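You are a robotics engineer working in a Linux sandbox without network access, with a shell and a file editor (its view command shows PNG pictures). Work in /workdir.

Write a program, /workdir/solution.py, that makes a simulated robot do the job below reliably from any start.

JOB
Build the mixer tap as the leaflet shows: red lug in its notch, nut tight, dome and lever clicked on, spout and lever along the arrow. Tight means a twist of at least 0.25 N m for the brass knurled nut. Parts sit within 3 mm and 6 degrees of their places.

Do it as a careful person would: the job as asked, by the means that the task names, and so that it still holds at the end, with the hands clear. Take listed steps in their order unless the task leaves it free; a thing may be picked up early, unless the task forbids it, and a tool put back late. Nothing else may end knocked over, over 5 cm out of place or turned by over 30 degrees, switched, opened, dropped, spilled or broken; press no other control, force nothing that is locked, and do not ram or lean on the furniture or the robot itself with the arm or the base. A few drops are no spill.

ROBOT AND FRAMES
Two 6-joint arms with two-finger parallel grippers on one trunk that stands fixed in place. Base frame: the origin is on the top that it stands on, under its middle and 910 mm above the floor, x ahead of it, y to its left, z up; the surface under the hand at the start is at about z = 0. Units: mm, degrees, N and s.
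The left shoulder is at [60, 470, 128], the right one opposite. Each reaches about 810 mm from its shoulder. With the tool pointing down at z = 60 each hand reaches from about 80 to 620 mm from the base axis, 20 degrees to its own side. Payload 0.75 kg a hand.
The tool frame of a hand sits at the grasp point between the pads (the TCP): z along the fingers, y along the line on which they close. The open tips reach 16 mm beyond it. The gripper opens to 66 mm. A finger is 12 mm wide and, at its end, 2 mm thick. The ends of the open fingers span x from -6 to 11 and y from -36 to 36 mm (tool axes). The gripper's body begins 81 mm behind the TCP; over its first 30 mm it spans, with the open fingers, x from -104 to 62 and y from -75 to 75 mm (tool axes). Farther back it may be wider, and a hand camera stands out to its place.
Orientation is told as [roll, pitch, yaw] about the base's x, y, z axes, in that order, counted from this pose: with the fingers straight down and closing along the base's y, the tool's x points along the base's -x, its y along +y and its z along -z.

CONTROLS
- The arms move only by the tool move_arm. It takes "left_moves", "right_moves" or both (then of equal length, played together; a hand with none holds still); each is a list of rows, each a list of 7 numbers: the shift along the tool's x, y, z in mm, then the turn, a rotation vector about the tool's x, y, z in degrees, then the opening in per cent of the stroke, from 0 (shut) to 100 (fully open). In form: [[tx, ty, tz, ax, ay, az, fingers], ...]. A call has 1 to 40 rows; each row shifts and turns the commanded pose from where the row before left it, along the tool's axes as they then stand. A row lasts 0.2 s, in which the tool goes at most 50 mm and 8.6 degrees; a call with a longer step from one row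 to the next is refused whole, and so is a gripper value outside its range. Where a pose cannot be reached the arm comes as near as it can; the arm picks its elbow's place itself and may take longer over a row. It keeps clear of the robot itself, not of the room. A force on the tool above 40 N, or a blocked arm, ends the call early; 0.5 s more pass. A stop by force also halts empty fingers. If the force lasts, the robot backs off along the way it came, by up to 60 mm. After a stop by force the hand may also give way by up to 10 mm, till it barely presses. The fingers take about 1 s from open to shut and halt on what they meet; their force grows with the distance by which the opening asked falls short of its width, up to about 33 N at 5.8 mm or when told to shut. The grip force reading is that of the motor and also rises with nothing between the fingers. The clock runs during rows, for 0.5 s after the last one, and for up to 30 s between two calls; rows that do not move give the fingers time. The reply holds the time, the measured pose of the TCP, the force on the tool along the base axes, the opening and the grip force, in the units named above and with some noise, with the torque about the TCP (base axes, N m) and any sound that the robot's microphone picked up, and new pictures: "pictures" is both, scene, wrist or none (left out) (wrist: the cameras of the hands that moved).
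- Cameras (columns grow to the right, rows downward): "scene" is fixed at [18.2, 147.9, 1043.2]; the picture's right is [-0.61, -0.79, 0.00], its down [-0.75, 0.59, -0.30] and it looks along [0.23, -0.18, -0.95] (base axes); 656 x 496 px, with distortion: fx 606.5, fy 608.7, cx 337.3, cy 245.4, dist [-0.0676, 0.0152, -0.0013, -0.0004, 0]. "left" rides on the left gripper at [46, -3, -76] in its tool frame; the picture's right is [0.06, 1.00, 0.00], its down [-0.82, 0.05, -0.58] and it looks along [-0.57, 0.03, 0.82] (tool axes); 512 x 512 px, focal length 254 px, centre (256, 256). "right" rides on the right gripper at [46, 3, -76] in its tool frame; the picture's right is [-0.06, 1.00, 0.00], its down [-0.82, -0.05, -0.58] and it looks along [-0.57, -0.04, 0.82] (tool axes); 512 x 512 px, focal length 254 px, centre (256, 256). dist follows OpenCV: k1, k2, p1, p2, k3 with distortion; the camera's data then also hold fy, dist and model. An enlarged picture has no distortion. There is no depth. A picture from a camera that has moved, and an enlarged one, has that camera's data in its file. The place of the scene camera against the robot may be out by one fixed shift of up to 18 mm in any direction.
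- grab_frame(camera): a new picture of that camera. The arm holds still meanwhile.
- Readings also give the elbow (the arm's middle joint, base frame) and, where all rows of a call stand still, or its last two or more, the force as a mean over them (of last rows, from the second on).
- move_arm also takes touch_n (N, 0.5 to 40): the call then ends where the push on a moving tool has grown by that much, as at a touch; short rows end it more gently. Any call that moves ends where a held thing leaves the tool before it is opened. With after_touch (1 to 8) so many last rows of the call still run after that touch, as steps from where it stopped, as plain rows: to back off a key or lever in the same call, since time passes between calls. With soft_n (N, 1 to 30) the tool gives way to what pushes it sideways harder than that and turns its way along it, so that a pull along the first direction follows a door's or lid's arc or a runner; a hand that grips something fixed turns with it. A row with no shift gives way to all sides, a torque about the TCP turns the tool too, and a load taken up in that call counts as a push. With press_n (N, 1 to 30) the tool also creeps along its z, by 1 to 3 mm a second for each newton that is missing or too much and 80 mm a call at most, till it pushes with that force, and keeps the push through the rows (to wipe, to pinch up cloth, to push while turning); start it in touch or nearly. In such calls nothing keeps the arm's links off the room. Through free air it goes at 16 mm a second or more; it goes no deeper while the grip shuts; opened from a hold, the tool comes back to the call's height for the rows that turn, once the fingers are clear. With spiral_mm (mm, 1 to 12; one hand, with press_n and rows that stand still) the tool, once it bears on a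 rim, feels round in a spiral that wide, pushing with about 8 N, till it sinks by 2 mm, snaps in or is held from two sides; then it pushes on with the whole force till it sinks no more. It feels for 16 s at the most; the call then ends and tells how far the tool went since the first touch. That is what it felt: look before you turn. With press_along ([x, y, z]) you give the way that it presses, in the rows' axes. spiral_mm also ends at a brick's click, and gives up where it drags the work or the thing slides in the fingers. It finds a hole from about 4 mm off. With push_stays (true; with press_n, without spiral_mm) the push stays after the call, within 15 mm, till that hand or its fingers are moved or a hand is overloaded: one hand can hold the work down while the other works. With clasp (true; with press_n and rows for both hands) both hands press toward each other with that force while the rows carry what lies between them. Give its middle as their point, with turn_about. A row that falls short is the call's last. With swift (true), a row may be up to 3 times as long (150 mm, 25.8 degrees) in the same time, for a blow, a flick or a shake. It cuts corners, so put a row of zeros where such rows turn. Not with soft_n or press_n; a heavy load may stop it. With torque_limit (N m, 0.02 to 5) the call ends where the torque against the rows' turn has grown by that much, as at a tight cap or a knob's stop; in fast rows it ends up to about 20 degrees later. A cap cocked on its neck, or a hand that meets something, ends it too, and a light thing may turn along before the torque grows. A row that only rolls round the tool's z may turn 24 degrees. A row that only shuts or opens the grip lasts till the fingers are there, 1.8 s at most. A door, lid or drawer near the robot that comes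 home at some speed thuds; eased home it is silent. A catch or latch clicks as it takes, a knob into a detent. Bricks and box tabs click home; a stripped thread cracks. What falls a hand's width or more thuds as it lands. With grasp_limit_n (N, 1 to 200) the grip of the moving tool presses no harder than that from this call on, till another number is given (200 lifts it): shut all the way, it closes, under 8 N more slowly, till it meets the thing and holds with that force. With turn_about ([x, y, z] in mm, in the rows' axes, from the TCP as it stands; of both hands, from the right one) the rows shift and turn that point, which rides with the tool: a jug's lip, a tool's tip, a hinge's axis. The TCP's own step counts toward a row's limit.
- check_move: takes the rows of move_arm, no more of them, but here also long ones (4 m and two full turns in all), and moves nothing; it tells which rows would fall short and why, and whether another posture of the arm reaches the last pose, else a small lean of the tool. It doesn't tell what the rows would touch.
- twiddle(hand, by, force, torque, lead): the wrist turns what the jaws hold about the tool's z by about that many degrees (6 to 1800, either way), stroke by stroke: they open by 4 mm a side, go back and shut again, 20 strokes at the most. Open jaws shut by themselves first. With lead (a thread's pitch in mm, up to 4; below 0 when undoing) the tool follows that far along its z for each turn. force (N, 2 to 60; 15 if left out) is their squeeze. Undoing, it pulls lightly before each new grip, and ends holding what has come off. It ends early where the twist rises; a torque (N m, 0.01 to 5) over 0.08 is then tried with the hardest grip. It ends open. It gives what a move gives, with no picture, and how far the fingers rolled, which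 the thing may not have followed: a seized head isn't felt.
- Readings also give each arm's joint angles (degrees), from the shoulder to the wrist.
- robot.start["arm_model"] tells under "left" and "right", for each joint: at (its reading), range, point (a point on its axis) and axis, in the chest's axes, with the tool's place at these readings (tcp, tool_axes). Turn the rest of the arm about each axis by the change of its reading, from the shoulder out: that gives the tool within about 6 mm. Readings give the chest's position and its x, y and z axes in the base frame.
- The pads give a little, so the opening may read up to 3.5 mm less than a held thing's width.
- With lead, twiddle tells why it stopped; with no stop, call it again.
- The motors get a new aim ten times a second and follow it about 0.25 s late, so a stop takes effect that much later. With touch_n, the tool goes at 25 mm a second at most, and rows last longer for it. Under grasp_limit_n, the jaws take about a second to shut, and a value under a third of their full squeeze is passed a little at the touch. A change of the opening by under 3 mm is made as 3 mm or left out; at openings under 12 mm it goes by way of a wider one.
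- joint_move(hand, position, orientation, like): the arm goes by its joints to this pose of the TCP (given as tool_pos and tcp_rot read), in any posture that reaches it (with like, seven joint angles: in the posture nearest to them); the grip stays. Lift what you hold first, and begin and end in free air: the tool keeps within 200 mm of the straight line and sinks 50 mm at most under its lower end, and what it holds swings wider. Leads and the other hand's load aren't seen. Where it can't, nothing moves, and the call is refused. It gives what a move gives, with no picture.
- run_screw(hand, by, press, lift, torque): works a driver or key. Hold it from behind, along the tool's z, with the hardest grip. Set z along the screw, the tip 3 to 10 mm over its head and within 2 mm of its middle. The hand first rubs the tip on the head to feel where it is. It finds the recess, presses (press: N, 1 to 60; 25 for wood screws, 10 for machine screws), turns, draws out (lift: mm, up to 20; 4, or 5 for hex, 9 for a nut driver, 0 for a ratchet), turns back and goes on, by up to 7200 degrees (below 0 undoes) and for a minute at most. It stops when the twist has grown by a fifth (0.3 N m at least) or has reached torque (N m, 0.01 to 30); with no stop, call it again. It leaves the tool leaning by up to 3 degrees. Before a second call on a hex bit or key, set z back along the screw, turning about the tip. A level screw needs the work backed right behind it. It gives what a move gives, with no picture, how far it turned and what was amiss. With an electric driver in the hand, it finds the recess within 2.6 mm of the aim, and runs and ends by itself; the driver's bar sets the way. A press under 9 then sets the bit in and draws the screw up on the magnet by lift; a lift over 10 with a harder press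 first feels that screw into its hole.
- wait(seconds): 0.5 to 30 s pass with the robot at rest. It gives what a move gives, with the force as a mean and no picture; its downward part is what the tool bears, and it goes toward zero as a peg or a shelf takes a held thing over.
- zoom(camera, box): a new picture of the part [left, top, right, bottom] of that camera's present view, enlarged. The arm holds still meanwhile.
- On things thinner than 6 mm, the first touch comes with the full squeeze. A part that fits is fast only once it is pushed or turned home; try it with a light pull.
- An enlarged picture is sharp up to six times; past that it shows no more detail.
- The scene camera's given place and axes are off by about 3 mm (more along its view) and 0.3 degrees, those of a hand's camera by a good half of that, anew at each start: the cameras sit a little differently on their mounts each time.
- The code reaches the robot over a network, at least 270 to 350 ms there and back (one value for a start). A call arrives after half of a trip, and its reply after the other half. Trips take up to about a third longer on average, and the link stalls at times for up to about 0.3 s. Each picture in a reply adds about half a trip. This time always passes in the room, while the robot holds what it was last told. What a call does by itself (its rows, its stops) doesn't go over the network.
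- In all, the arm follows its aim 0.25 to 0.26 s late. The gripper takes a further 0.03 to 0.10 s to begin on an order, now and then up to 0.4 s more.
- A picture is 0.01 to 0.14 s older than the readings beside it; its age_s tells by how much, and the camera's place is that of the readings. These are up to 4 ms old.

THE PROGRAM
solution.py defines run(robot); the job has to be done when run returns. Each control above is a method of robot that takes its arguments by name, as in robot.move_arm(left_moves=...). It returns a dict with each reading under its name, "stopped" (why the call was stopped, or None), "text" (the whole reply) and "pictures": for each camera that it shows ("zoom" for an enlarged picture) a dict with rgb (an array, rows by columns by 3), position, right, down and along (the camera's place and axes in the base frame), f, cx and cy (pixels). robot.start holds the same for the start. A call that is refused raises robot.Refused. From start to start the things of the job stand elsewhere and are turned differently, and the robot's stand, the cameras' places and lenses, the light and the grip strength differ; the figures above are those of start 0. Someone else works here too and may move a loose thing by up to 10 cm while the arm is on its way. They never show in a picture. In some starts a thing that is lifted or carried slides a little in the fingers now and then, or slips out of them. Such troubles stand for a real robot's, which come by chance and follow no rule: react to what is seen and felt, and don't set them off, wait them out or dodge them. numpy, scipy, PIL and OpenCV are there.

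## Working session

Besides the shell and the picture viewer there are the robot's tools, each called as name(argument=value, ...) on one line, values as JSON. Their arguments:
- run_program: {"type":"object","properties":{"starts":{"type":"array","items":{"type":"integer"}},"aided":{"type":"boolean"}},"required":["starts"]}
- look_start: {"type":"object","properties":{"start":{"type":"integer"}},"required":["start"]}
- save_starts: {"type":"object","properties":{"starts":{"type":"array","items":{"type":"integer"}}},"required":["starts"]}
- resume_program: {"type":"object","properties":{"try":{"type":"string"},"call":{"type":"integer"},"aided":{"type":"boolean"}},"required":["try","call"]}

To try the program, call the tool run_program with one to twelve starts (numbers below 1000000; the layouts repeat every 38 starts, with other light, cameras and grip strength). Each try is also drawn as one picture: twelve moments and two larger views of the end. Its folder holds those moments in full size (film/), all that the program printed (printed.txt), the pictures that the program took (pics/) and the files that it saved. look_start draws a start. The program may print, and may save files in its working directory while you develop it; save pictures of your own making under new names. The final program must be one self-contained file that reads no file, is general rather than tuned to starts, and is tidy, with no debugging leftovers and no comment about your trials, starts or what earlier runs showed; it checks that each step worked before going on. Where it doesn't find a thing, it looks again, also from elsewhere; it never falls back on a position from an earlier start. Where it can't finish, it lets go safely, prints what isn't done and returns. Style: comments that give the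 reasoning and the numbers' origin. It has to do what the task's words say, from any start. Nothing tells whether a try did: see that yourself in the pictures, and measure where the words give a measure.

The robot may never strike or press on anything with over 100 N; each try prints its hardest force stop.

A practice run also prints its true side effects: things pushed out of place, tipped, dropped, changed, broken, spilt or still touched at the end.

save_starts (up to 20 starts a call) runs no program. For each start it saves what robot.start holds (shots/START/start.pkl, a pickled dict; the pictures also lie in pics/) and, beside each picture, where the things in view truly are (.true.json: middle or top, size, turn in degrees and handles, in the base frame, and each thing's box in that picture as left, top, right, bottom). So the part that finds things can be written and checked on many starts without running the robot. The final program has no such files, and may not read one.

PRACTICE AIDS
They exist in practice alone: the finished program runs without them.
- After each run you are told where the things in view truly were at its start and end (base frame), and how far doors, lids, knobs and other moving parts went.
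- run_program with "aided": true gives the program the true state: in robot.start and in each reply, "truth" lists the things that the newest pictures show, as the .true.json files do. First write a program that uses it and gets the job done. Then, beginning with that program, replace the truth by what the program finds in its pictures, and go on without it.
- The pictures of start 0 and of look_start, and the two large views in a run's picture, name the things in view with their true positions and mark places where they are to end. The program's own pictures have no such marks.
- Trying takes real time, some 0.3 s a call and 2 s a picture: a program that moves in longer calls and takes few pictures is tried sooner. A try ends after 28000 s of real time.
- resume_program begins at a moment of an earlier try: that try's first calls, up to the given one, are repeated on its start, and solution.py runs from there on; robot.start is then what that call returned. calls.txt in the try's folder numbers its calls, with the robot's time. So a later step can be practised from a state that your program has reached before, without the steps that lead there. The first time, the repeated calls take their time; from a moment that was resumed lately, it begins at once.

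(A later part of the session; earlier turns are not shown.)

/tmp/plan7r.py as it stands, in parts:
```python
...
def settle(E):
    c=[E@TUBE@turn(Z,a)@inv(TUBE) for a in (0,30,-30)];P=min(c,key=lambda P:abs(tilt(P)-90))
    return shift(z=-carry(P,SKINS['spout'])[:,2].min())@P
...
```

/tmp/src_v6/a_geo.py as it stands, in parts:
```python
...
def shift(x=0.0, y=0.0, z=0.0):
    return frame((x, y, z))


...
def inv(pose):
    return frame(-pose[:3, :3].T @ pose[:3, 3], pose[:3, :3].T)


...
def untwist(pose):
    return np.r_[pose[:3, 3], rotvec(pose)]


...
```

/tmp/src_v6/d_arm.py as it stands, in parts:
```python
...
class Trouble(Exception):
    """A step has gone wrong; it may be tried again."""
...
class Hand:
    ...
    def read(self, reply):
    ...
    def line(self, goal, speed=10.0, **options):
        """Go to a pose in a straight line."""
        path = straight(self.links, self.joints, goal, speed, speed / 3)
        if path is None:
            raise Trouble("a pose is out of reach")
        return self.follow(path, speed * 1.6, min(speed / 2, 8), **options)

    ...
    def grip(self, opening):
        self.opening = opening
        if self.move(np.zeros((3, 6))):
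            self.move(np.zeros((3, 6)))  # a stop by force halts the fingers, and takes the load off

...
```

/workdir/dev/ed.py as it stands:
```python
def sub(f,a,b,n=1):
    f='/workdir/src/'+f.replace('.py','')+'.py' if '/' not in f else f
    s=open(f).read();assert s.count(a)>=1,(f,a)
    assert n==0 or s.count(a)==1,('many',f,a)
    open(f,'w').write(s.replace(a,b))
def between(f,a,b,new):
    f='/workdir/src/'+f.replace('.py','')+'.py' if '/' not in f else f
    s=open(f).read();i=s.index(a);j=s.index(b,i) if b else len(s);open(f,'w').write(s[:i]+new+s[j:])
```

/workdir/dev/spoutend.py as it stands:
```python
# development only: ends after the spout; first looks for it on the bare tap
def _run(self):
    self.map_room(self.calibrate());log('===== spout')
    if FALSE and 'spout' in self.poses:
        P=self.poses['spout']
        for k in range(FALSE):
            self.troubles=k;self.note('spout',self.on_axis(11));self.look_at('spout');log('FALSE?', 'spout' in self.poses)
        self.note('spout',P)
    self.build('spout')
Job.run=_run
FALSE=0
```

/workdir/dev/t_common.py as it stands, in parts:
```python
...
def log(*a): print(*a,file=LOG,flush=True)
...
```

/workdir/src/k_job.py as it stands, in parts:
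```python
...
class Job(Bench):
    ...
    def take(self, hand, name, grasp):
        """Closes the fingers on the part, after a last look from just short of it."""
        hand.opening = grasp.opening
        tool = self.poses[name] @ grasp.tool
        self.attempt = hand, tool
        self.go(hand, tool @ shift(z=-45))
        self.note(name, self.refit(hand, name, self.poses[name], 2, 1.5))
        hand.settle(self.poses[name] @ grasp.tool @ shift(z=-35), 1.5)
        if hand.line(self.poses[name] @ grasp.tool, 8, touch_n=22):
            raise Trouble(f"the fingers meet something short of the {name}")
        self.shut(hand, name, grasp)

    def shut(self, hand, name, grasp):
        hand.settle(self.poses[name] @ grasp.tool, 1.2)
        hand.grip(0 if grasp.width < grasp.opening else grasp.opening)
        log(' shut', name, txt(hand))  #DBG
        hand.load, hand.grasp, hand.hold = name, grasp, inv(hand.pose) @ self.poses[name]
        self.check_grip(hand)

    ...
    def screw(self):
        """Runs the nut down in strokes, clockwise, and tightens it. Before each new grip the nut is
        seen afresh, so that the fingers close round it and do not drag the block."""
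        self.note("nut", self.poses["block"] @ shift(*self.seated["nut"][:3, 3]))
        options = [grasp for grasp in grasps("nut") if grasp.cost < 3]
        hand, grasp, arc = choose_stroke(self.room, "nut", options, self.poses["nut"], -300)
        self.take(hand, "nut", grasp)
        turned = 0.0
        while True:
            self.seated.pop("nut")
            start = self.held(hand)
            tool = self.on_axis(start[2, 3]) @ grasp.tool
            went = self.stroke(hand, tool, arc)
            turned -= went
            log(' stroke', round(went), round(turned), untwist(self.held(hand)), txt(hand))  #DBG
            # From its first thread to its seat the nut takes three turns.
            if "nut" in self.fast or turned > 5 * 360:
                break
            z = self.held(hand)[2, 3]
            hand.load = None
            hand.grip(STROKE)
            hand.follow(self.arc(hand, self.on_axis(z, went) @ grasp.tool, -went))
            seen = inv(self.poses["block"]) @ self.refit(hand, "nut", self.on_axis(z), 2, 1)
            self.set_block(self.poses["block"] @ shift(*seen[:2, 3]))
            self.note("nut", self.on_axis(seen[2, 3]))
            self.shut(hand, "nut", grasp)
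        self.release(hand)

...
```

```bash
cd /workdir; for s in 3 9 31; do echo "##### $s"; sed -n '/===== spout/,$p' runs/073_start$s/log.txt | grep -v "^  press\|^  recog\|^ block\|^  click\|^Traceback\|^ *\^\|^$\|^    [a-z]" | cut -c1-190 | head -60; done
```

```text
##### 3
===== spout
choose spout  0.01 ('right', 54.4, 'lean', 0, 'way', 0)
 refit spout 0.52 541 0 [-0.68 -0.18  0.45  0.12  0.14  0.28]
 shut spout t=260.7 gap=52.6 F=[ 0.4  0.4 -0.6] T=[-0.09  0.2   0.01]
 refit spout 0.5 462 0 [-0.69  0.13 -0.46  1.07 -0.21 -0.58]
 slid spout 1.9
CHAOS drop spout [ 152.7  -143.33  142.98] 89.74
    !! t=272.8 gap=65.8 F=[-2.2 -1.8  0.1] T=[-0.07 -0.06  0.  ] None ['heard: thud']
  File "solution.py", line 2286, in advance
    ~~~~~~~~~~^^^^^^
  File "solution.py", line 2043, in mount
    ~~~~~~~~~~^^^^^^^^^^^^^^^^^^^^^^
  File "solution.py", line 2471, in hover
<run_path>.Trouble: the held thing left the tool
TROUBLE Trouble('the held thing left the tool')
DROP spout [ 172. -226.  187.]
    !! t=280.7 gap=66.1 F=[-4.7 -1.5  1.1] T=[ 0.01  0.03 -0.11] None ['right hand out of reach, approached as far as the arm can: row 4 (row 4: joint 5 at its end (1 is at the shoulder); sh
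  File "solution.py", line 1874, in back_off
    ~~~~~~~~~^^^^^^^^^
  File "solution.py", line 659, in line
           ~~~~~~~~~~~^^^^^^^^^^^^^^^^^^^^^^^^^^^^^^^^^^^^^^^^^^^^^^^^^
  File "solution.py", line 651, in follow
<run_path>.Trouble: the robot keeps its arm from going there
TROUBLE Trouble('the robot keeps its arm from going there')
    !! t=283.4 gap=66.1 F=[ 0.9  0.4 -1.5] T=[ 0.02 -0.03  0.05] None ['right hand out of reach, approached as far as the arm can: row 2 (row 2: joint 5 at its end (1 is at the shoulder); sh
  File "solution.py", line 681, in rise
    ~~~~~~~~~^^^^^^^^^
  File "solution.py", line 659, in line
           ~~~~~~~~~~~^^^^^^^^^^^^^^^^^^^^^^^^^^^^^^^^^^^^^^^^^^^^^^^^^
  File "solution.py", line 651, in follow
<run_path>.Trouble: the robot keeps its arm from going there
TROUBLE Trouble('the robot keeps its arm from going there')
    !! t=286.1 gap=66.1 F=[ 1.7  1.  -1.6] T=[-0.06 -0.1  -0.05] None ['right hand out of reach, approached as far as the arm can: row 2 (row 2: joint 5 at its end (1 is at the shoulder); sh
  File "solution.py", line 681, in rise
    ~~~~~~~~~^^^^^^^^^
  File "solution.py", line 659, in line
           ~~~~~~~~~~~^^^^^^^^^^^^^^^^^^^^^^^^^^^^^^^^^^^^^^^^^^^^^^^^^
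  File "solution.py", line 651, in follow
<run_path>.Trouble: the robot keeps its arm from going there
TROUBLE Trouble('the robot keeps its arm from going there')
    !! t=288.8 gap=66.1 F=[ 2.5  3.  -2.7] T=[-0.03 -0.07 -0.02] None ['right hand out of reach, approached as far as the arm can: row 2 (row 2: joint 5 at its end (1 is at the shoulder); sh
  File "solution.py", line 681, in rise
    ~~~~~~~~~^^^^^^^^^
  File "solution.py", line 659, in line
           ~~~~~~~~~~~^^^^^^^^^^^^^^^^^^^^^^^^^^^^^^^^^^^^^^^^^^^^^^^^^
  File "solution.py", line 651, in follow
<run_path>.Trouble: the robot keeps its arm from going there
TROUBLE Trouble('the robot keeps its arm from going there')
    !! t=291.5 gap=66.1 F=[ 2.2  2.7 -1.4] T=[-0.01 -0.02  0.04] None ['right hand out of reach, approached as far as the arm can: row 2 (row 2: joint 5 at its end (1 is at the shoulder); sh
  File "solution.py", line 681, in rise
    ~~~~~~~~~^^^^^^^^^
  File "solution.py", line 659, in line
           ~~~~~~~~~~~^^^^^^^^^^^^^^^^^^^^^^^^^^^^^^^^^^^^^^^^^^^^^^^^^
  File "solution.py", line 651, in follow
<run_path>.Trouble: the robot keeps its arm from going there
TROUBLE Trouble('the robot keeps its arm from going there')
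    !! t=294.6 gap=66.1 F=[ 0.5  1.7 -1.5] T=[ 0.02 -0.01  0.01] None ['right hand out of reach, approached as far as the arm can: row 3 (row 3: joint 5 at its end (1 is at the shoulder); sh
  File "solution.py", line 681, in rise
    ~~~~~~~~~^^^^^^^^^
  File "solution.py", line 659, in line
##### 9
===== spout
choose spout  6.43 ('right', 19.4, 'lean', 81, 'way', 0)
 refit spout 0.66 330 0 [-0.9   1.11 -0.46 -0.54  0.32 -0.52]
 shut spout t=256.1 gap=20.2 F=[-0.8 -0.3 -0.3] T=[-0.03  0.02  0.01]
 refit spout 0.48 147 0 [-1.01 -0.85  0.45 -0.36  0.61  0.79]
 slid spout 0.69
CHAOS drop spout [ 198.36 -184.74  136.12] 148.41
    !! t=265.4 gap=65.6 F=[ 1.2  1.  -2.2] T=[-0.03 -0.06  0.  ] None ['heard: thud']
  File "solution.py", line 2286, in advance
    ~~~~~~~~~~^^^^^^
  File "solution.py", line 2043, in mount
    ~~~~~~~~~~^^^^^^^^^^^^^^^^^^^^^^
  File "solution.py", line 2471, in hover
<run_path>.Trouble: the held thing left the tool
TROUBLE Trouble('the held thing left the tool')
DROP spout [ 207. -208.  168.]
inspect spout 0.48 0.54 1114 mid [ 183. -181.   27.] tilt 86 yaw 17
choose spout  5.68 ('right', 19.4, 'lean', 77, 'way', 0)
 refit spout 0.7 270 0 [-1.99  1.46  0.16  1.05  0.46 -0.45]
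    !! t=330.7 gap=34.3 F=[-0.6 -2.3  5.9] T=[-0.12 -0.06 -0.1 ] stopped in row 6 (right hand): the force on the tool changed by as much as was asked; the commanded pose now lies on the row'
  File "solution.py", line 2286, in advance
    ~~~~~~~~~~^^^^^^
  File "solution.py", line 2026, in mount
    ~~~~~~~~~^^^^^^^^^^^^^^^^^^^
  File "solution.py", line 1851, in take
<run_path>.Trouble: the fingers meet something short of the spout
TROUBLE Trouble('the fingers meet something short of the spout')
inspect spout 0.49 0.6 1216 mid [ 184. -182.   28.] tilt 87 yaw 17
choose spout  7.79 ('right', 19.4, 'lean', 70, 'way', 3.7)
 refit spout 0.61 259 0 [-1.1  -0.43 -0.28 -0.2   0.96  0.18]
    !! t=356.4 gap=34.5 F=[ 0.4 -2.1  4.5] T=[-0.14 -0.06 -0.03] stopped in row 6 (right hand): the force on the tool changed by as much as was asked; the commanded pose now lies on the row'
  File "solution.py", line 2286, in advance
    ~~~~~~~~~~^^^^^^
  File "solution.py", line 2026, in mount
    ~~~~~~~~~^^^^^^^^^^^^^^^^^^^
  File "solution.py", line 1851, in take
<run_path>.Trouble: the fingers meet something short of the spout
TROUBLE Trouble('the fingers meet something short of the spout')
inspect spout 0.41 0.53 1170 mid [ 184. -182.   28.] tilt 87 yaw 17
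choose spout  7.88 ('right', 19.4, 'lean', 78, 'way', 0)
 refit spout 0.65 286 0 [-0.83 -1.2  -1.16 -0.2   0.22 -0.13]
    !! t=385.1 gap=33.2 F=[-0.3  1.4  0.2] T=[ 0.13 -0.11  0.02] stopped in row 6 (right hand): the force on the tool changed by as much as was asked; the commanded pose now lies on the row'
  File "solution.py", line 2286, in advance
    ~~~~~~~~~~^^^^^^
  File "solution.py", line 2026, in mount
    ~~~~~~~~~^^^^^^^^^^^^^^^^^^^
  File "solution.py", line 1851, in take
<run_path>.Trouble: the fingers meet something short of the spout
TROUBLE Trouble('the fingers meet something short of the spout')
inspect spout 0.34 0.57 1261 mid [ 183. -181.   29.] tilt 87 yaw 17
choose spout  7.1 ('right', 19.4, 'lean', 59, 'way', 0)
 refit spout 0.61 314 0 [-2.54  0.87 -0.13  0.35  1.01 -1.78]
    !! t=407.7 gap=33.8 F=[1.1 0.4 1.9] T=[-0.05 -0.04  0.05] stopped in row 5 (right hand): the force on the tool changed by as much as was asked; the commanded pose now lies on the row's l
  File "solution.py", line 2286, in advance
    ~~~~~~~~~~^^^^^^
  File "solution.py", line 2026, in mount
    ~~~~~~~~~^^^^^^^^^^^^^^^^^^^
  File "solution.py", line 1851, in take
<run_path>.Trouble: the fingers meet something short of the spout
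TROUBLE Trouble('the fingers meet something short of the spout')
##### 31
===== spout
choose spout  3.71 ('right', 19.4, 'lean', 53, 'way', 0)
 refit spout 0.47 317 0 [-2.23 -3.28 -2.08 -0.16  0.27 -0.58]
 shut spout t=256.9 gap=20.4 F=[-0.3 -0.   2.7] T=[ 0.16 -0.03 -0.03]
 refit spout 0.49 147 0 [ 1.46 -0.06  0.43 -0.2  -1.2  -1.31]
 slid spout 3.97
CHAOS drop spout [ 330.84 -249.89  118.71] 124.83
  File "solution.py", line 2286, in advance
    ~~~~~~~~~~^^^^^^
  File "solution.py", line 2043, in mount
    ~~~~~~~~~~^^^^^^^^^^^^^^^^^^^^^^
  File "solution.py", line 2471, in hover
<run_path>.Trouble: the held thing left the tool
TROUBLE Trouble('the held thing left the tool')
 wide spout 0.03 0.03 0.01 [ -8.82 -10.81  -0.7   -0.09  32.79   0.13]
 refit spout 0.03 36 0 [ 0.04  0.49  0.17  0.07 -0.07 -0.04]
  File "solution.py", line 1881, in set_down
    ~~~~~~~^^^^^^^^^^^^^^^^^^^^^^^^^^^^^^^^^^^^^^^^^^^
  File "solution.py", line 1442, in go
    ~~~~~~~~~~~^^^^^^^^^^^^^^^^^^^^^^^^^^^^^^^^^^^^^^^^^^^^^^^^^^^^^^^^
  File "solution.py", line 1429, in travel
<run_path>.Trouble: the right arm finds no clear way
TROUBLE Trouble('the right arm finds no clear way')
 wide spout 0.01 0.02 0.01 [-18.11 -21.77  -3.53   0.64  13.57   0.81]
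 refit spout 0.01 36 0 [-0.    0.19 -0.17  0.14  0.09  0.23]
put back spout inf inf inf 187 [ 206.1  -195.72    3.99] 1.28 lean 52.59
  File "solution.py", line 1881, in set_down
    ~~~~~~~^^^^^^^^^^^^^^^^^^^^^^^^^^^^^^^^^^^^^^^^^^^
  File "solution.py", line 1442, in go
    ~~~~~~~~~~~^^^^^^^^^^^^^^^^^^^^^^^^^^^^^^^^^^^^^^^^^^^^^^^^^^^^^^^^
  File "solution.py", line 1429, in travel
<run_path>.Trouble: the right arm finds no clear way
TROUBLE Trouble('the right arm finds no clear way')
 wide spout 0.01 0.04 0.01 [ -9.09 -10.39  -0.94  -0.04 -63.95  -0.47]
 refit spout 0.01 36 0 [-0.01 -0.27  0.1  -0.13 -0.03  0.04]
put back spout inf inf inf 187 [ 206.1  -195.72    3.99] 1.28 lean 52.59
  File "solution.py", line 1881, in set_down
    ~~~~~~~^^^^^^^^^^^^^^^^^^^^^^^^^^^^^^^^^^^^^^^^^^^
  File "solution.py", line 1442, in go
    ~~~~~~~~~~~^^^^^^^^^^^^^^^^^^^^^^^^^^^^^^^^^^^^^^^^^^^^^^^^^^^^^^^^
  File "solution.py", line 1429, in travel
<run_path>.Trouble: the right arm finds no clear way
TROUBLE Trouble('the right arm finds no clear way')
 wide spout 0.02 0.02 0.01 [ -9.39 -10.59  -1.61   0.32  30.48   0.11]
 refit spout 0.02 36 0 [-0.06 -0.51  0.14 -0.32 -0.02 -0.06]
put back spout inf inf inf 187 [ 206.1  -195.72    3.99] 1.28 lean 52.59
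inspect spout 0.11 0.22 1124 mid [ 287. -203.   45.] tilt 86 yaw 23
inspect spout 0.43 0.53 1322 mid [ 237. -199.   37.] tilt 22 yaw 3
choose spout  3.62 ('right', 54.4, 'lean', 35, 'way', 0)
 refit spout 0.61 457 0 [-0.37 -0.77 -0.02  0.84 -0.17 -0.2 ]
 shut spout t=405.6 gap=52.9 F=[ 0.7 -2.2 17.9] T=[ 0.02 -0.13  0.14]
 refit spout 0.52 348 1 [-0.76  2.67  0.54 -2.76  0.78 -2.5 ]
 slid spout 4.74
 refit spout 0.5 347 0 [ 0.33  0.08  0.1   0.41 -0.54  1.18]
 refit spout 0.54 347 0 [-0.09  0.02 -0.34  0.22 -0.13 -0.01]
 above [ 0.16 -0.19 95.6  -0.19 -0.05 -0.15] t=427.6 gap=52.9 F=[ 0.6  1.8 -5.6] T=[ 0.38 -0.02  0.08]
    !! t=445.8 gap=52.9 F=[-0.7  2.4  3.7] T=[0.08 0.05 0.03] stopped in row 5 (right hand): it sank and bears again, or is held from two sides; the commanded pose is now the measured one ['
check spout 0.64 [(0.66, 561), (0.55, 164)] [-0.76 -0.23 13.45 -0.89  1.55  2.19]
check heading 0.49 [(0.5, 573), (0.53, 364), (0.4, 220)] [-0.67 -0.31 14.34 -0.38  1.75  1.68]
stroke spout -2 60.15 ('left', 'lean', np.float64(0.0), 'arc', -2)
```

```bash
cd /workdir; cat src/d_arm.py | sed -n '1,107p;155,247p;275,296p'; grep "joint 5 at its end" runs/073_start3/log.txt | sed -n '1p;2p;$p' | cut -c1-600; grep -n "fingers meet" -B0 runs/0[5-6]*/printed.txt | wc -l; grep "force on the tool changed" runs/073_start9/log.txt | head -2 | cut -c1-500; ls runs/073_start9/film
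```

```text
# ---------------------------------------------------------------------------------------------
# The arms
# ---------------------------------------------------------------------------------------------
DOWN = frame(axes=np.diag([-1.0, 1.0, -1.0]))  # the tool's axes at roll = pitch = yaw = 0
STROKE = 66.0
WRIST_TO_TOOL = np.array([[0.0, 0, 1], [0, 1, 0], [-1, 0, 0]])


def _about(k, degrees):
    c, s = np.cos(np.radians(degrees)), np.sin(np.radians(degrees))
    i, j = (k + 1) % 3, (k + 2) % 3
    axes = np.eye(3)
    axes[i, i], axes[i, j], axes[j, i], axes[j, j] = c, -s, s, c
    return axes


class Linkage:
    """Kinematics of one arm, from the robot's arm model: waist, shoulder, elbow and a wrist
    whose three axes meet. The left arm's waist and rolls count the other way round."""

    MOVING = [0, 1, 3, 4, 5, 6]  # the model's third joint is fixed

    def __init__(self, model, chest):
        points = np.array(model["point"], float) + chest
        self.shoulder, elbow, wrist = points[1], points[3], points[5]
        self.upper = np.linalg.norm(elbow - self.shoulder)
        self.fore = np.linalg.norm(wrist - elbow)
        self.hand = np.linalg.norm(np.add(model["tcp"], chest) - wrist)
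        self.crank = angle_between(elbow - self.shoulder, Z) * np.sign(
            np.cross(Z, elbow - self.shoulder) @ model["axis"][1]) - model["at"][1]
        self.sense = np.sign(model["axis"][0][2])
        self.limits = np.array(model["range"], float)[self.MOVING].T
        # 6 mm short of full stretch. An elbow that passes through straight cannot bend on that side.
        self.limits[0, 2] = self.crank + 16

    def joints(self, q):
        """Elbow, wrist and the tool's pose."""
        plane = _about(2, self.sense * q[0])
        elbow = self.shoulder + self.upper * (plane @ _about(1, q[1] + self.crank))[:, 2]
        fore = plane @ _about(1, q[1] + q[2] - 90)
        wrist = elbow + self.fore * fore[:, 0]
        axes = fore @ _about(0, self.sense * q[3]) @ _about(1, q[4]) @ _about(0, self.sense * q[5])
        return elbow, wrist, frame(wrist + self.hand * axes[:, 0], axes @ WRIST_TO_TOOL)

    def tool(self, q):
        return self.joints(q)[2]

    def solve(self, pose, near=None):
        """Joint angles for a pose, limits aside, or None beyond reach. The wrist bends downward,
        unless angles are given to stay near to."""
        out = pose[:3, 3] - self.hand * pose[:3, 2] - self.shoulder
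        span = np.linalg.norm(out)
        if not abs(self.upper - self.fore) + 1 < span < self.upper + self.fore - 1:
            return None
        lift = np.arccos((span ** 2 + self.upper ** 2 - self.fore ** 2) / (2 * span * self.upper))
        bend = np.arccos((span ** 2 - self.upper ** 2 - self.fore ** 2) / (2 * self.fore * self.upper))
        lean = angle_between(out, Z) - np.degrees(lift)
        q = np.array([self.sense * bearing(out), lean - self.crank, np.degrees(bend) + self.crank])
        rest = (_about(2, bearing(out)) @ _about(1, q[1] + q[2] - 90)).T @ pose[:3, :3] @ WRIST_TO_TOOL.T
        ways = [np.r_[q, self.sense * bearing((-s * rest[2, 0], s * rest[1, 0])),
                      s * angle_between(rest[:, 0], X),
                      self.sense * bearing((s * rest[0, 2], s * rest[0, 1]))] for s in (1, -1)]
        if near is None:
            return ways[0]
        return min((near + wrap(way - near) for way in ways), key=lambda way: np.abs(way - near).sum())

    def margin(self, q):
        """Degrees to the nearest joint limit."""
        return -1.0 if q is None else min((q - self.limits[0]).min(), (self.limits[1] - q).min())


def steps_along(poses, speed, spin):
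    """Shifts and turns, as move_arm takes them, that lead through the poses in straight lines."""
    steps = []
    for a, b in zip(poses, poses[1:]):
        way = untwist(inv(a) @ b)
        n = int(max(np.linalg.norm(way[:3]) / speed, np.linalg.norm(way[3:]) / spin)) + 1
        steps += [np.r_[carry(turn(way[3:], -k / n), way[:3]), way[3:]] / n for k in range(n)]
    return steps


def finger_edges(gap):
    """Outline of the fingers as the hand's camera sees it, in the tool's axes. The corners were
    triangulated from pictures at several openings."""
    wires = []
    for side in (1, -1):
        back, nose, tip, heel, root = [(x, side * (gap / 2 + y), z) for x, y, z in (
            (19.5, 25.9, -39), (8.25, 1.9, 16), (8.25, 0, 15.9), (-1.5, 0, 15.8), (-27.5, 7.9, -55))]
        wires += [Wire([back, nose]), Wire([tip, heel], 2.0), Wire([heel, root])]
    return wires


class Trouble(Exception):
    """A step has gone wrong; it may be tried again."""


class Missing(Trouble):
    """The thing of this name is not where it should be."""

    def __str__(self):
        return f"the {self.args[0]} is not where it should be"


class Lost(Exception):
    """The job cannot go on."""


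    @property
    def joints(self):
        return self.q + self.zero

    @property
    def pose(self):
        return self.links.tool(self.joints)

    @property
    def swung(self):
        """Whether the held part leans so differently from the grasp that the planned room is no guide."""
        return angle_between(self.hold[:3, 2], self.grasp.tool[2, :3]) > 15

    def shuns(self, pose):
        """Whether this pose is close to one that has failed."""
        return any(np.linalg.norm(untwist(inv(barred) @ pose) * [1, 1, 1, 2, 2, 1]) < 30 for barred in self.barred)

    def move(self, steps, **options):
        """Rows of shifts and turns, at the present opening. Gives the reason of a stop, or None."""
        rows = np.column_stack([steps, np.full(len(steps), 100 * self.opening / STROKE)])
        for part in np.array_split(rows, (len(rows) + 39) // 40):
            self.read(self.robot.move_arm(**{self.name + "_moves": part.tolist()}, **options))
            heard(self)  #DBG
            if self.reply["stopped"]:
                self.lag = np.zeros(6)
                return self.reply["stopped"]
            if "out of reach" in self.reply["text"]:  # the call has ended there; further rows would go astray
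                break
        return None

    def follow(self, path, speed=35.0, spin=8.0, drag=DRAG, **options):
        """Go through these joint angles, speed mm and spin degrees a row at most. Each joint is
        told to go on by its drag. Gives True where a limit among the options ended the move."""
        here, lag, aims = self.q, self.lag, [self.q + self.lag]
        for q in path:
            way = q - self.zero - here
            lag = np.where(np.abs(way) > 0.07, np.sign(way) * drag, lag)
            here = q - self.zero
            aims.append(here + lag)
        steps = steps_along([self.links.tool(q) for q in aims], speed, spin)
        stopped = self.move(steps + [np.zeros(6)], **options)
        if stopped and not (options and "asked" in stopped):
            raise Trouble(stopped)
        if not stopped:
            self.lag = np.clip(aims[-1] - self.q, -self.DRAG, self.DRAG)
        goal = self.links.tool(path[-1])
        if "out of reach" in self.reply["text"] and np.linalg.norm(untwist(inv(goal) @ self.pose)) > 6:
            self.barred.append(goal)
            raise Trouble("the robot keeps its arm from going there")
        return bool(stopped)

    def line(self, goal, speed=10.0, **options):
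        """Go to a pose in a straight line."""
        path = straight(self.links, self.joints, goal, speed, speed / 3)
        if path is None:
            raise Trouble("a pose is out of reach")
        return self.follow(path, speed * 1.6, min(speed / 2, 8), **options)

    def settle(self, goal, within=1.0, point=(0, 0, 0)):
        """Correct by the readings until a point that rides with the tool is where the goal has
        it. Height counts a third. The joints move in steps of up to 1 mm, so it may take tries.
        A force beyond the joints' friction means that something is in the way."""
        for _ in range(8):
            miss = np.r_[(carry(self.pose, point) - carry(goal, point)) * [1, 1, 0.33],
                         0.7 * rotvec(inv(goal) @ self.pose)]
            if np.linalg.norm(miss) < within or np.linalg.norm(self.force) > 20:
                break
            self.line(goal, 6.0)

    def rise(self, mm):
        """Straight up. A hand that has been pressing starts late, so the readings are checked.
        At the end of the arm's reach the shoulder makes a short rise, and the elbow bends a little."""
        goal = shift(z=mm) @ self.pose
        if mm <= 40 and straight(self.links, self.joints, goal, 8, 3) is None:
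            lift = np.degrees(mm / max(np.hypot(*(goal[:3, 3] - self.links.shoulder)[:2]), 300))
            bend = max(self.links.crank + 22 - self.joints[2], 0)
            self.follow(swing(self.links, self.joints, self.joints + [0, -lift - bend / 2, bend, 0, 0, 0], 8))
        else:
            self.line(goal, 8)
            self.settle(goal, 2.5)

    def press(self, way, newtons, rows, turned=0.0, **options):
        """Push along a direction of the base frame, turning by so many degrees about it."""
        along = self.links.tool(self.q)[:3, :3].T @ way
        self.move([np.r_[0, 0, 0, along * turned / rows]] * rows, press_n=float(newtons),
                  press_along=along.tolist(), **options)
        self.lag = np.zeros(6)

    def grip(self, opening):
        self.opening = opening
        if self.move(np.zeros((3, 6))):
            self.move(np.zeros((3, 6)))  # a stop by force halts the fingers, and takes the load off

def straight(links, q, goal, speed, spin):
    """Joint angles along the straight line from the posture q to a pose, or None."""
    start = links.tool(q)
    way = untwist(inv(start) @ goal)
    n = int(max(np.linalg.norm(way[:3]) / speed, np.linalg.norm(way[3:]) / spin)) + 1
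    path = [q]
    for k in range(1, n + 1):
        path.append(links.solve(start @ twist(way * k / n), path[-1]))
        if links.margin(path[-1]) < 0:
            return None
    return path[1:]


def swing(links, q, goal, speed=28.0, spin=7.0):
    """Joint angles of an even move of all joints, in steps that fit into one row each."""
    poses = [links.tool(q + (goal - q) * k / 8) for k in range(9)]
    steps = np.array([untwist(inv(a) @ b) for a, b in zip(poses, poses[1:])])
    n = int(8.5 * max(np.linalg.norm(steps[:, :3], axis=1).max() / speed,
                      np.linalg.norm(steps[:, 3:], axis=1).max() / spin)) + 1
    return [q + (goal - q) * k / n for k in range(1, n + 1)]


    !! t=280.7 gap=66.1 F=[-4.7 -1.5  1.1] T=[ 0.01  0.03 -0.11] None ['right hand out of reach, approached as far as the arm can: row 4 (row 4: joint 5 at its end (1 is at the shoulder); short by 4.0 mm and 0.0 degrees)']
    !! t=283.4 gap=66.1 F=[ 0.9  0.4 -1.5] T=[ 0.02 -0.03  0.05] None ['right hand out of reach, approached as far as the arm can: row 2 (row 2: joint 5 at its end (1 is at the shoulder); short by 10.0 mm and 0.0 degrees)']
    !! t=344.0 gap=66.1 F=[1.7 1.  1. ] T=[-0.01  0.   -0.01] None ['right hand out of reach, approached as far as the arm can: row 1 (row 1: joint 5 at its end (1 is at the shoulder); short by 6.0 mm and 1.0 degrees)']
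0
    !! t=330.7 gap=34.3 F=[-0.6 -2.3  5.9] T=[-0.12 -0.06 -0.1 ] stopped in row 6 (right hand): the force on the tool changed by as much as was asked; the commanded pose now lies on the row's line, as far along as the tool got []
    !! t=356.4 gap=34.5 F=[ 0.4 -2.1  4.5] T=[-0.14 -0.06 -0.03] stopped in row 6 (right hand): the force on the tool changed by as much as was asked; the commanded pose now lies on the row's line, as far along as the tool got []
00_0s.png
01_21s.png
02_60s.png
03_93s.png
04_153s.png
05_196s.png
06_267s.png
07_328s.png
08_389s.png
09_459s.png
10_538s.png
11_605s.png
```

```bash
cd /workdir; cat dev/mont.py; ls runs/073_start9/pics | grep png | sed -n '55,100p' | tr '\n' ' '; awk '$2>320 && $2<420' runs/073_start9/calls.txt | grep -n zoom | head -20; sed -n '/===== spout/,$p' runs/073_start9/log.txt | grep "choose\|shut\|inspect" | cut -c1-150
```

```text
import sys
from PIL import Image, ImageDraw
def mont(files,out,cols=3,size=None):
    ims=[Image.open(f).convert('RGB') for f in files]
    if size: ims=[i.resize((size,int(size*i.height/i.width)),Image.LANCZOS) for i in ims]
    w=max(i.width for i in ims);h=max(i.height for i in ims)
    W=Image.new('RGB',(w*min(cols,len(ims)),h*((len(ims)+cols-1)//cols)))
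    for k,(i,f) in enumerate(zip(ims,files)):
        ImageDraw.Draw(i).text((3,3),f.split('/')[-1],fill=(0,255,0))
        W.paste(i,(w*(k%cols),h*(k//cols)))
    W.save(out)
if __name__=='__main__':
    mont(sys.argv[4:],sys.argv[1],int(sys.argv[2]),int(sys.argv[3]) or None)
181_zoom.png 183_zoom.png 184_zoom.png 199_zoom.png 201_zoom.png 203_zoom.png 208_zoom.png 211_zoom.png 213_zoom.png 215_zoom.png 218_zoom.png 244_zoom.png 246_zoom.png 248_zoom.png 250_zoom.png 2:95 326.2 s zoom
8:101 340.3 s zoom
10:103 345.4 s zoom
12:105 350.9 s zoom
19:112 368.9 s zoom
21:114 373.3 s zoom
23:116 380.7 s zoom
29:122 393.3 s zoom
31:124 397.8 s zoom
33:126 403.5 s zoom
choose spout  6.43 ('right', 19.4, 'lean', 81, 'way', 0)
 shut spout t=256.1 gap=20.2 F=[-0.8 -0.3 -0.3] T=[-0.03  0.02  0.01]
inspect spout 0.48 0.54 1114 mid [ 183. -181.   27.] tilt 86 yaw 17
choose spout  5.68 ('right', 19.4, 'lean', 77, 'way', 0)
inspect spout 0.49 0.6 1216 mid [ 184. -182.   28.] tilt 87 yaw 17
choose spout  7.79 ('right', 19.4, 'lean', 70, 'way', 3.7)
inspect spout 0.41 0.53 1170 mid [ 184. -182.   28.] tilt 87 yaw 17
choose spout  7.88 ('right', 19.4, 'lean', 78, 'way', 0)
inspect spout 0.34 0.57 1261 mid [ 183. -181.   29.] tilt 87 yaw 17
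choose spout  7.1 ('right', 19.4, 'lean', 59, 'way', 0)
inspect spout 0.4 0.59 1257 mid [ 184. -181.   27.] tilt 87 yaw 17
choose spout  11.83 ('right', 19.4, 'lean', 95, 'way', 3.5)
 shut spout t=449.9 gap=20.2 F=[-7.6 -4.6 20.7] T=[-0.05  0.04 -0.04]
 shut spout t=537.9 gap=52.9 F=[ 2.1 -5.   0.1] T=[ 0.1  -0.08  0.01]
```

View /workdir/runs/073_start9/film/07_328s.png

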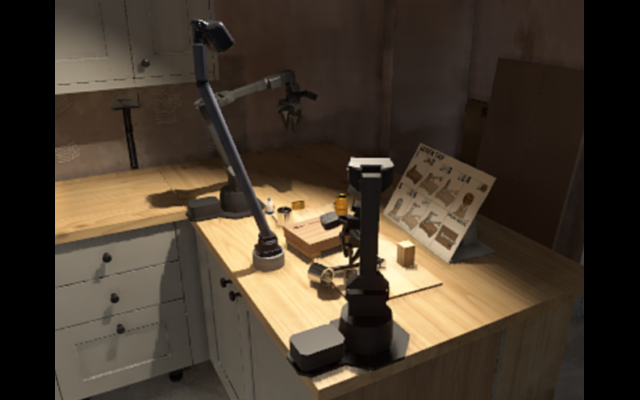

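```bash
cd /workdir; cat > /tmp/e5.py <<'EOF'
exec(open('/workdir/dev/ed.py').read())
between('k_job','''        hand.settle(self.poses[name] @ grasp.tool @ shift(z=-35), 1.5)''','''        hand.grip(0 if grasp.width''','''        tool = self.poses[name] @ grasp.tool
        hand.settle(tool @ shift(z=-35), 1.5)
        # On the part itself the fingertips would land 10 mm short or more; later, it is what lies under it.
        if not hand.line(tool, 8, touch_n=22):
            hand.settle(tool, 1.2)
        elif np.linalg.norm((tool - hand.pose)[:3, 3]) > 5:
            log(' short by', untwist(inv(hand.pose) @ tool))  #DBG
            raise Trouble(f"the fingers meet something short of the {name}")
        else: log(' touched at', untwist(inv(hand.pose) @ tool))  #DBG
        self.shut(hand, name, grasp)

    def shut(self, hand, name, grasp):
''')
sub('k_job','''            self.shut(hand, "nut", grasp)
''','''            hand.settle(self.poses["nut"] @ grasp.tool, 1.2)
            self.shut(hand, "nut", grasp)
''')
EOF
python3 /tmp/e5.py; grep -n "def take" -A26 src/k_job.py; grep -n "self.shut(" src/*.py; dev/build.sh dev/spoutend.py dev/chaos5.py
```

```text
178:    def take(self, hand, name, grasp):
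179-        """Closes the fingers on the part, after a last look from just short of it."""
180-        hand.opening = grasp.opening
181-        tool = self.poses[name] @ grasp.tool
182-        self.attempt = hand, tool
183-        self.go(hand, tool @ shift(z=-45))
184-        self.note(name, self.refit(hand, name, self.poses[name], 2, 1.5))
185-        tool = self.poses[name] @ grasp.tool
186-        hand.settle(tool @ shift(z=-35), 1.5)
187-        # On the part itself the fingertips would land 10 mm short or more; later, it is what lies under it.
188-        if not hand.line(tool, 8, touch_n=22):
189-            hand.settle(tool, 1.2)
190-        elif np.linalg.norm((tool - hand.pose)[:3, 3]) > 5:
191-            log(' short by', untwist(inv(hand.pose) @ tool))  #DBG
192-            raise Trouble(f"the fingers meet something short of the {name}")
193-        else: log(' touched at', untwist(inv(hand.pose) @ tool))  #DBG
194-        self.shut(hand, name, grasp)
195-
196-    def shut(self, hand, name, grasp):
197-        hand.grip(0 if grasp.width < grasp.opening else grasp.opening)
198-        log(' shut', name, txt(hand))  #DBG
199-        hand.load, hand.grasp, hand.hold = name, grasp, inv(hand.pose) @ self.poses[name]
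200-        self.check_grip(hand)
201-
202-    def release(self, hand, sink=0.0):
203-        """Lets go of the part and draws the fingers back. They first sink by so many mm where the
204-        part would otherwise stay lying on one of them."""
src/k_job.py:194:        self.shut(hand, name, grasp)
src/k_job.py:586:            self.shut(hand, "nut", grasp)
```

run_program(starts=[9,47,12,33,35,28])

```text
start 9: the program ran to its end; ended at 624 s after 212 calls; force stops 0; side effects: none; picture: runs/074_start9/film.png
truly, at the start (base frame, mm): tap body block middle [223.0, 34.0, 84.0], turned -173.0 degrees; tap cartridge middle [156.0, 369.0, 33.0], turned 48.0 degrees; swivel spout middle [302.0, -253.0, 30.0], turned 100.0 degrees; brass knurled nut middle [265.0, 341.0, 20.0], turned 81.0 degrees; chrome dome cover middle [161.0, 240.0, 36.0], turned -16.0 degrees; tap lever middle [433.0, 285.0, 28.0], turned 35.0 degrees; tap parts board middle [271.0, -12.0, 40.0], turned -94.0 degrees; tap leaflet middle [603.0, -72.0, 133.0], turned -95.0 degrees
truly, at the end (base frame, mm): tap body block middle [224.0, 35.0, 84.0], turned -174.0 degrees; tap cartridge middle [156.0, 369.0, 33.0], turned 48.0 degrees; swivel spout middle [198.0, 32.0, 133.0], turned -174.0 degrees; chrome dome cover middle [162.0, 239.0, 36.0], turned -16.0 degrees
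Trying again: the held thing left the tool.
Trying again: stopped in row 9 (right hand): the held thing left the tool; the commanded pose is now the measured one.
The tap is built.

start 47: the program ran to its end; ended at 491 s after 175 calls; force stops 0; side effects: none; picture: runs/074_start47/film.png
truly, at the start (base frame, mm): tap body block middle [223.0, 34.0, 84.0], turned -173.0 degrees; tap cartridge middle [156.0, 369.0, 33.0], turned 48.0 degrees; swivel spout middle [302.0, -253.0, 30.0], turned 100.0 degrees; brass knurled nut middle [265.0, 341.0, 20.0], turned 81.0 degrees; chrome dome cover middle [161.0, 240.0, 36.0], turned -16.0 degrees; tap lever middle [433.0, 285.0, 28.0], turned 35.0 degrees; tap parts board middle [271.0, -12.0, 40.0], turned -94.0 degrees; tap leaflet middle [603.0, -72.0, 133.0], turned -95.0 degrees
truly, at the end (base frame, mm): tap body block middle [224.0, 34.0, 84.0], turned -174.0 degrees; tap cartridge middle [156.0, 369.0, 33.0], turned 48.0 degrees; swivel spout middle [199.0, 31.0, 133.0], turned -174.0 degrees; brass knurled nut middle [265.0, 341.0, 20.0], turned 81.0 degrees; chrome dome cover middle [162.0, 240.0, 36.0], turned -16.0 degrees; tap lever middle [433.0, 285.0, 28.0], turned 35.0 degrees
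Trying again: the held thing left the tool.
The tap is built.

start 12: the program ran to its end; ended at 471 s after 158 calls; force stops 0; side effects: none; picture: runs/074_start12/film.png
truly, at the start (base frame, mm): tap body block middle [201.0, 4.0, 84.0], turned -92.0 degrees; tap cartridge middle [58.0, 135.0, 16.0], turned -100.0 degrees; swivel spout middle [285.0, -242.0, 30.0], turned -13.0 degrees; brass knurled nut middle [279.0, 269.0, 23.0], turned 134.0 degrees; chrome dome cover middle [280.0, 171.0, 36.0], turned 179.0 degrees; tap lever middle [352.0, 294.0, 28.0], turned 87.0 degrees; tap parts board middle [241.0, 2.0, 40.0], turned -92.0 degrees; tap leaflet middle [555.0, 12.0, 133.0], turned -83.0 degrees
truly, at the end (base frame, mm): tap body block middle [201.0, 1.0, 84.0], turned -92.0 degrees; tap cartridge middle [58.0, 135.0, 16.0], turned -100.0 degrees; swivel spout middle [199.0, -25.0, 133.0], turned -93.0 degrees; brass knurled nut middle [280.0, 268.0, 23.0], turned 134.0 degrees; chrome dome cover middle [280.0, 171.0, 36.0], turned 179.0 degrees; tap lever middle [352.0, 293.0, 28.0], turned 87.0 degrees
Trying again: the held thing left the tool.
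The spout is not in the fingers.
The tap is built.

start 33: the program ran to its end; ended at 582 s after 197 calls; force stops 0; side effects: none; picture: runs/074_start33/film.png
truly, at the start (base frame, mm): tap body block middle [194.0, -76.0, 80.0], turned -177.0 degrees; tap cartridge middle [147.0, 50.0, 42.0], turned -70.0 degrees; swivel spout middle [245.0, -226.0, 30.0], turned 22.0 degrees; brass knurled nut middle [240.0, 372.0, 14.0], turned -27.0 degrees; chrome dome cover middle [304.0, 101.0, 36.0], turned 155.0 degrees; tap lever middle [411.0, 373.0, 13.0], turned 90.0 degrees; tap parts board middle [290.0, -12.0, 40.0], turned -91.0 degrees; tap leaflet middle [595.0, -11.0, 133.0], turned -101.0 degrees
truly, at the end (base frame, mm): tap body block middle [195.0, -75.0, 80.0], turned -177.0 degrees; tap cartridge middle [147.0, 50.0, 42.0], turned -70.0 degrees; swivel spout middle [167.0, -75.0, 128.0], turned -177.0 degrees; brass knurled nut middle [240.0, 372.0, 14.0], turned -27.0 degrees; chrome dome cover middle [305.0, 101.0, 36.0], turned 155.0 degrees; tap lever middle [411.0, 374.0, 12.0], turned 89.0 degrees
Trying again: the held thing left the tool.
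The spout is not in the fingers.
The tap is built.

start 35: the program ran to its end; ended at 488 s after 173 calls; force stops 0; side effects: none; picture: runs/074_start35/film.png
truly, at the start (base frame, mm): tap body block middle [276.0, 19.0, 84.0], turned 146.0 degrees; tap cartridge middle [193.0, 196.0, 42.0], turned -66.0 degrees; swivel spout middle [189.0, -194.0, 32.0], turned -171.0 degrees; brass knurled nut middle [218.0, 357.0, 22.0], turned 90.0 degrees; chrome dome cover middle [284.0, 205.0, 36.0], turned -91.0 degrees; tap lever middle [365.0, 345.0, 28.0], turned -4.0 degrees; tap parts board middle [275.0, 10.0, 40.0], turned -91.0 degrees; tap leaflet middle [600.0, 99.0, 133.0], turned -97.0 degrees
truly, at the end (base frame, mm): tap body block middle [277.0, 21.0, 84.0], turned 147.0 degrees; tap cartridge middle [193.0, 197.0, 42.0], turned -66.0 degrees; swivel spout middle [256.0, 35.0, 133.0], turned 146.0 degrees; brass knurled nut middle [219.0, 357.0, 22.0], turned 90.0 degrees; chrome dome cover middle [284.0, 205.0, 36.0], turned -91.0 degrees; tap lever middle [365.0, 346.0, 28.0], turned -4.0 degrees
Trying again: the held thing left the tool.
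The spout is not in the fingers.
The tap is built.

start 28: the program ran to its end; ended at 519 s after 182 calls; force stops 0; side effects: none; picture: runs/074_start28/film.png
truly, at the start (base frame, mm): tap body block middle [284.0, -44.0, 84.0], turned 132.0 degrees; tap cartridge middle [102.0, 210.0, 18.0], turned 81.0 degrees; swivel spout middle [295.0, -244.0, 67.0], turned -2.0 degrees; brass knurled nut middle [274.0, 223.0, 23.0], turned -13.0 degrees; chrome dome cover middle [310.0, 150.0, 36.0], turned -92.0 degrees; tap lever middle [372.0, 316.0, 28.0], turned 78.0 degrees; tap parts board middle [297.0, -44.0, 40.0], turned -92.0 degrees; tap leaflet middle [617.0, -44.0, 133.0], turned -87.0 degrees
truly, at the end (base frame, mm): tap body block middle [285.0, -43.0, 84.0], turned 132.0 degrees; tap cartridge middle [102.0, 210.0, 18.0], turned 81.0 degrees; swivel spout middle [268.0, -23.0, 133.0], turned 132.0 degrees; brass knurled nut middle [274.0, 223.0, 23.0], turned -13.0 degrees; chrome dome cover middle [311.0, 151.0, 36.0], turned -92.0 degrees; tap lever middle [372.0, 317.0, 28.0], turned 78.0 degrees
Trying again: the held thing left the tool.
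The spout is not in the fingers.
Trying again: stopped in row 5 (right hand): the held thing left the tool; the commanded pose is now the measured one.
The spout is not in the fingers.
The tap is built.
```

```bash
cd /workdir; for s in 9 47 12 33 35 28; do echo "## $s"; sed -n '/===== spout/,$p' runs/074_start$s/log.txt | grep "CHAOS\|choose\|inspect\|touched at\|short by\|TROUBLE\|nudge\|put back" | cut -c1-130; done
```

```text
## 9
choose spout  6.38 ('right', 19.4, 'lean', 81, 'way', 0)
CHAOS drop spout [ 250.44 -222.97  133.16] 170.12
TROUBLE Trouble('the held thing left the tool')
inspect spout 0.05 0.07 1079 mid [ 293. -274.   45.] tilt 94 yaw 108
inspect spout 0.08 0.17 1155 mid [ 185. -129.   83.] tilt 85 yaw -58
inspect spout 0.06 0.11 1337 mid [ 402. -144.   16.] tilt 13 yaw 78
inspect spout 0.09 0.12 1210 mid [ 315. -154.   36.] tilt 124 yaw 133
inspect spout 0.13 0.16 866 mid [ 315. -261.   32.] tilt 118 yaw 80
TROUBLE Trouble('stopped in row 9 (right hand): the held thing left the tool; the commanded pose is now the measured one')
inspect spout 0.29 0.55 1249 mid [ 243. -182.   35.] tilt 93 yaw -82
choose spout  4.12 ('right', 19.4, 'lean', 59, 'way', 0)
## 47
choose spout  6.54 ('right', 19.4, 'lean', 81, 'way', 0)
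CHAOS drop spout [ 240.44 -115.82  127.49] 162.12
TROUBLE Trouble('the held thing left the tool')
put back spout 40.95 inf 10.14 538 [ 310.19 -395.59   59.1 ] 119.51 lean 52.41
inspect spout 0.08 0.1 873 mid [ 238. -333.   54.] tilt 98 yaw 165
inspect spout 0.37 0.51 1124 mid [ 209. -313.   29.] tilt 87 yaw 139
choose spout  5.25 ('right', 19.4, 'lean', 68, 'way', 0)
## 12
choose spout  3.5 ('right', 19.4, 'lean', 61, 'way', 0)
CHAOS drop spout [ 195.63 -251.3   133.11] 122.74
TROUBLE Trouble('the held thing left the tool')
inspect spout 0.47 0.6 1657 mid [ 216. -274.   41.] tilt 26 yaw -124
choose spout  4.52 ('right', 19.4, 'lean', 46, 'way', 0)
## 33
choose spout  5.81 ('right', 19.4, 'lean', 68, 'way', 0)
CHAOS drop spout [ 203.57 -257.55  139.95] 144.18
TROUBLE Trouble('the held thing left the tool')
inspect spout 0.43 0.54 1313 mid [ 197. -251.   34.] tilt 160 yaw 43
choose spout  inf None
choose spout aside 17.62 ('right', 19.4, 'lean', 124, 'way', 10)
inspect spout 0.44 0.56 1087 mid [ 195. -251.   23.] tilt 91 yaw 5
choose spout  8.17 ('right', 19.4, 'lean', 86, 'way', 0)
## 35
choose spout  4.44 ('right', 19.4, 'lean', 70, 'way', 0)
CHAOS drop spout [ 207.75 -186.13  121.51] 135.28
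TROUBLE Trouble('the held thing left the tool')
inspect spout 0.5 0.64 1108 mid [ 198. -129.   23.] tilt 90 yaw 6
choose spout  6.67 ('right', 19.4, 'lean', 82, 'way', 0)
## 28
choose spout  0.57 ('right', 54.4, 'lean', 0, 'way', 0)
CHAOS drop spout [ 181.64 -228.01  149.54] 91.1
TROUBLE Trouble('the held thing left the tool')
inspect spout 0.46 0.56 1182 mid [  97. -216.   23.] tilt 91 yaw -178
choose spout  9.95 ('right', 19.4, 'lean', 86, 'way', 4.2)
TROUBLE Trouble('stopped in row 5 (right hand): the held thing left the tool; the commanded pose is now the measured one')
inspect spout 0.42 0.53 1075 mid [  98. -217.   25.] tilt 90 yaw -178
choose spout  8.96 ('right', 19.4, 'lean', 78, 'way', 4.0)
```

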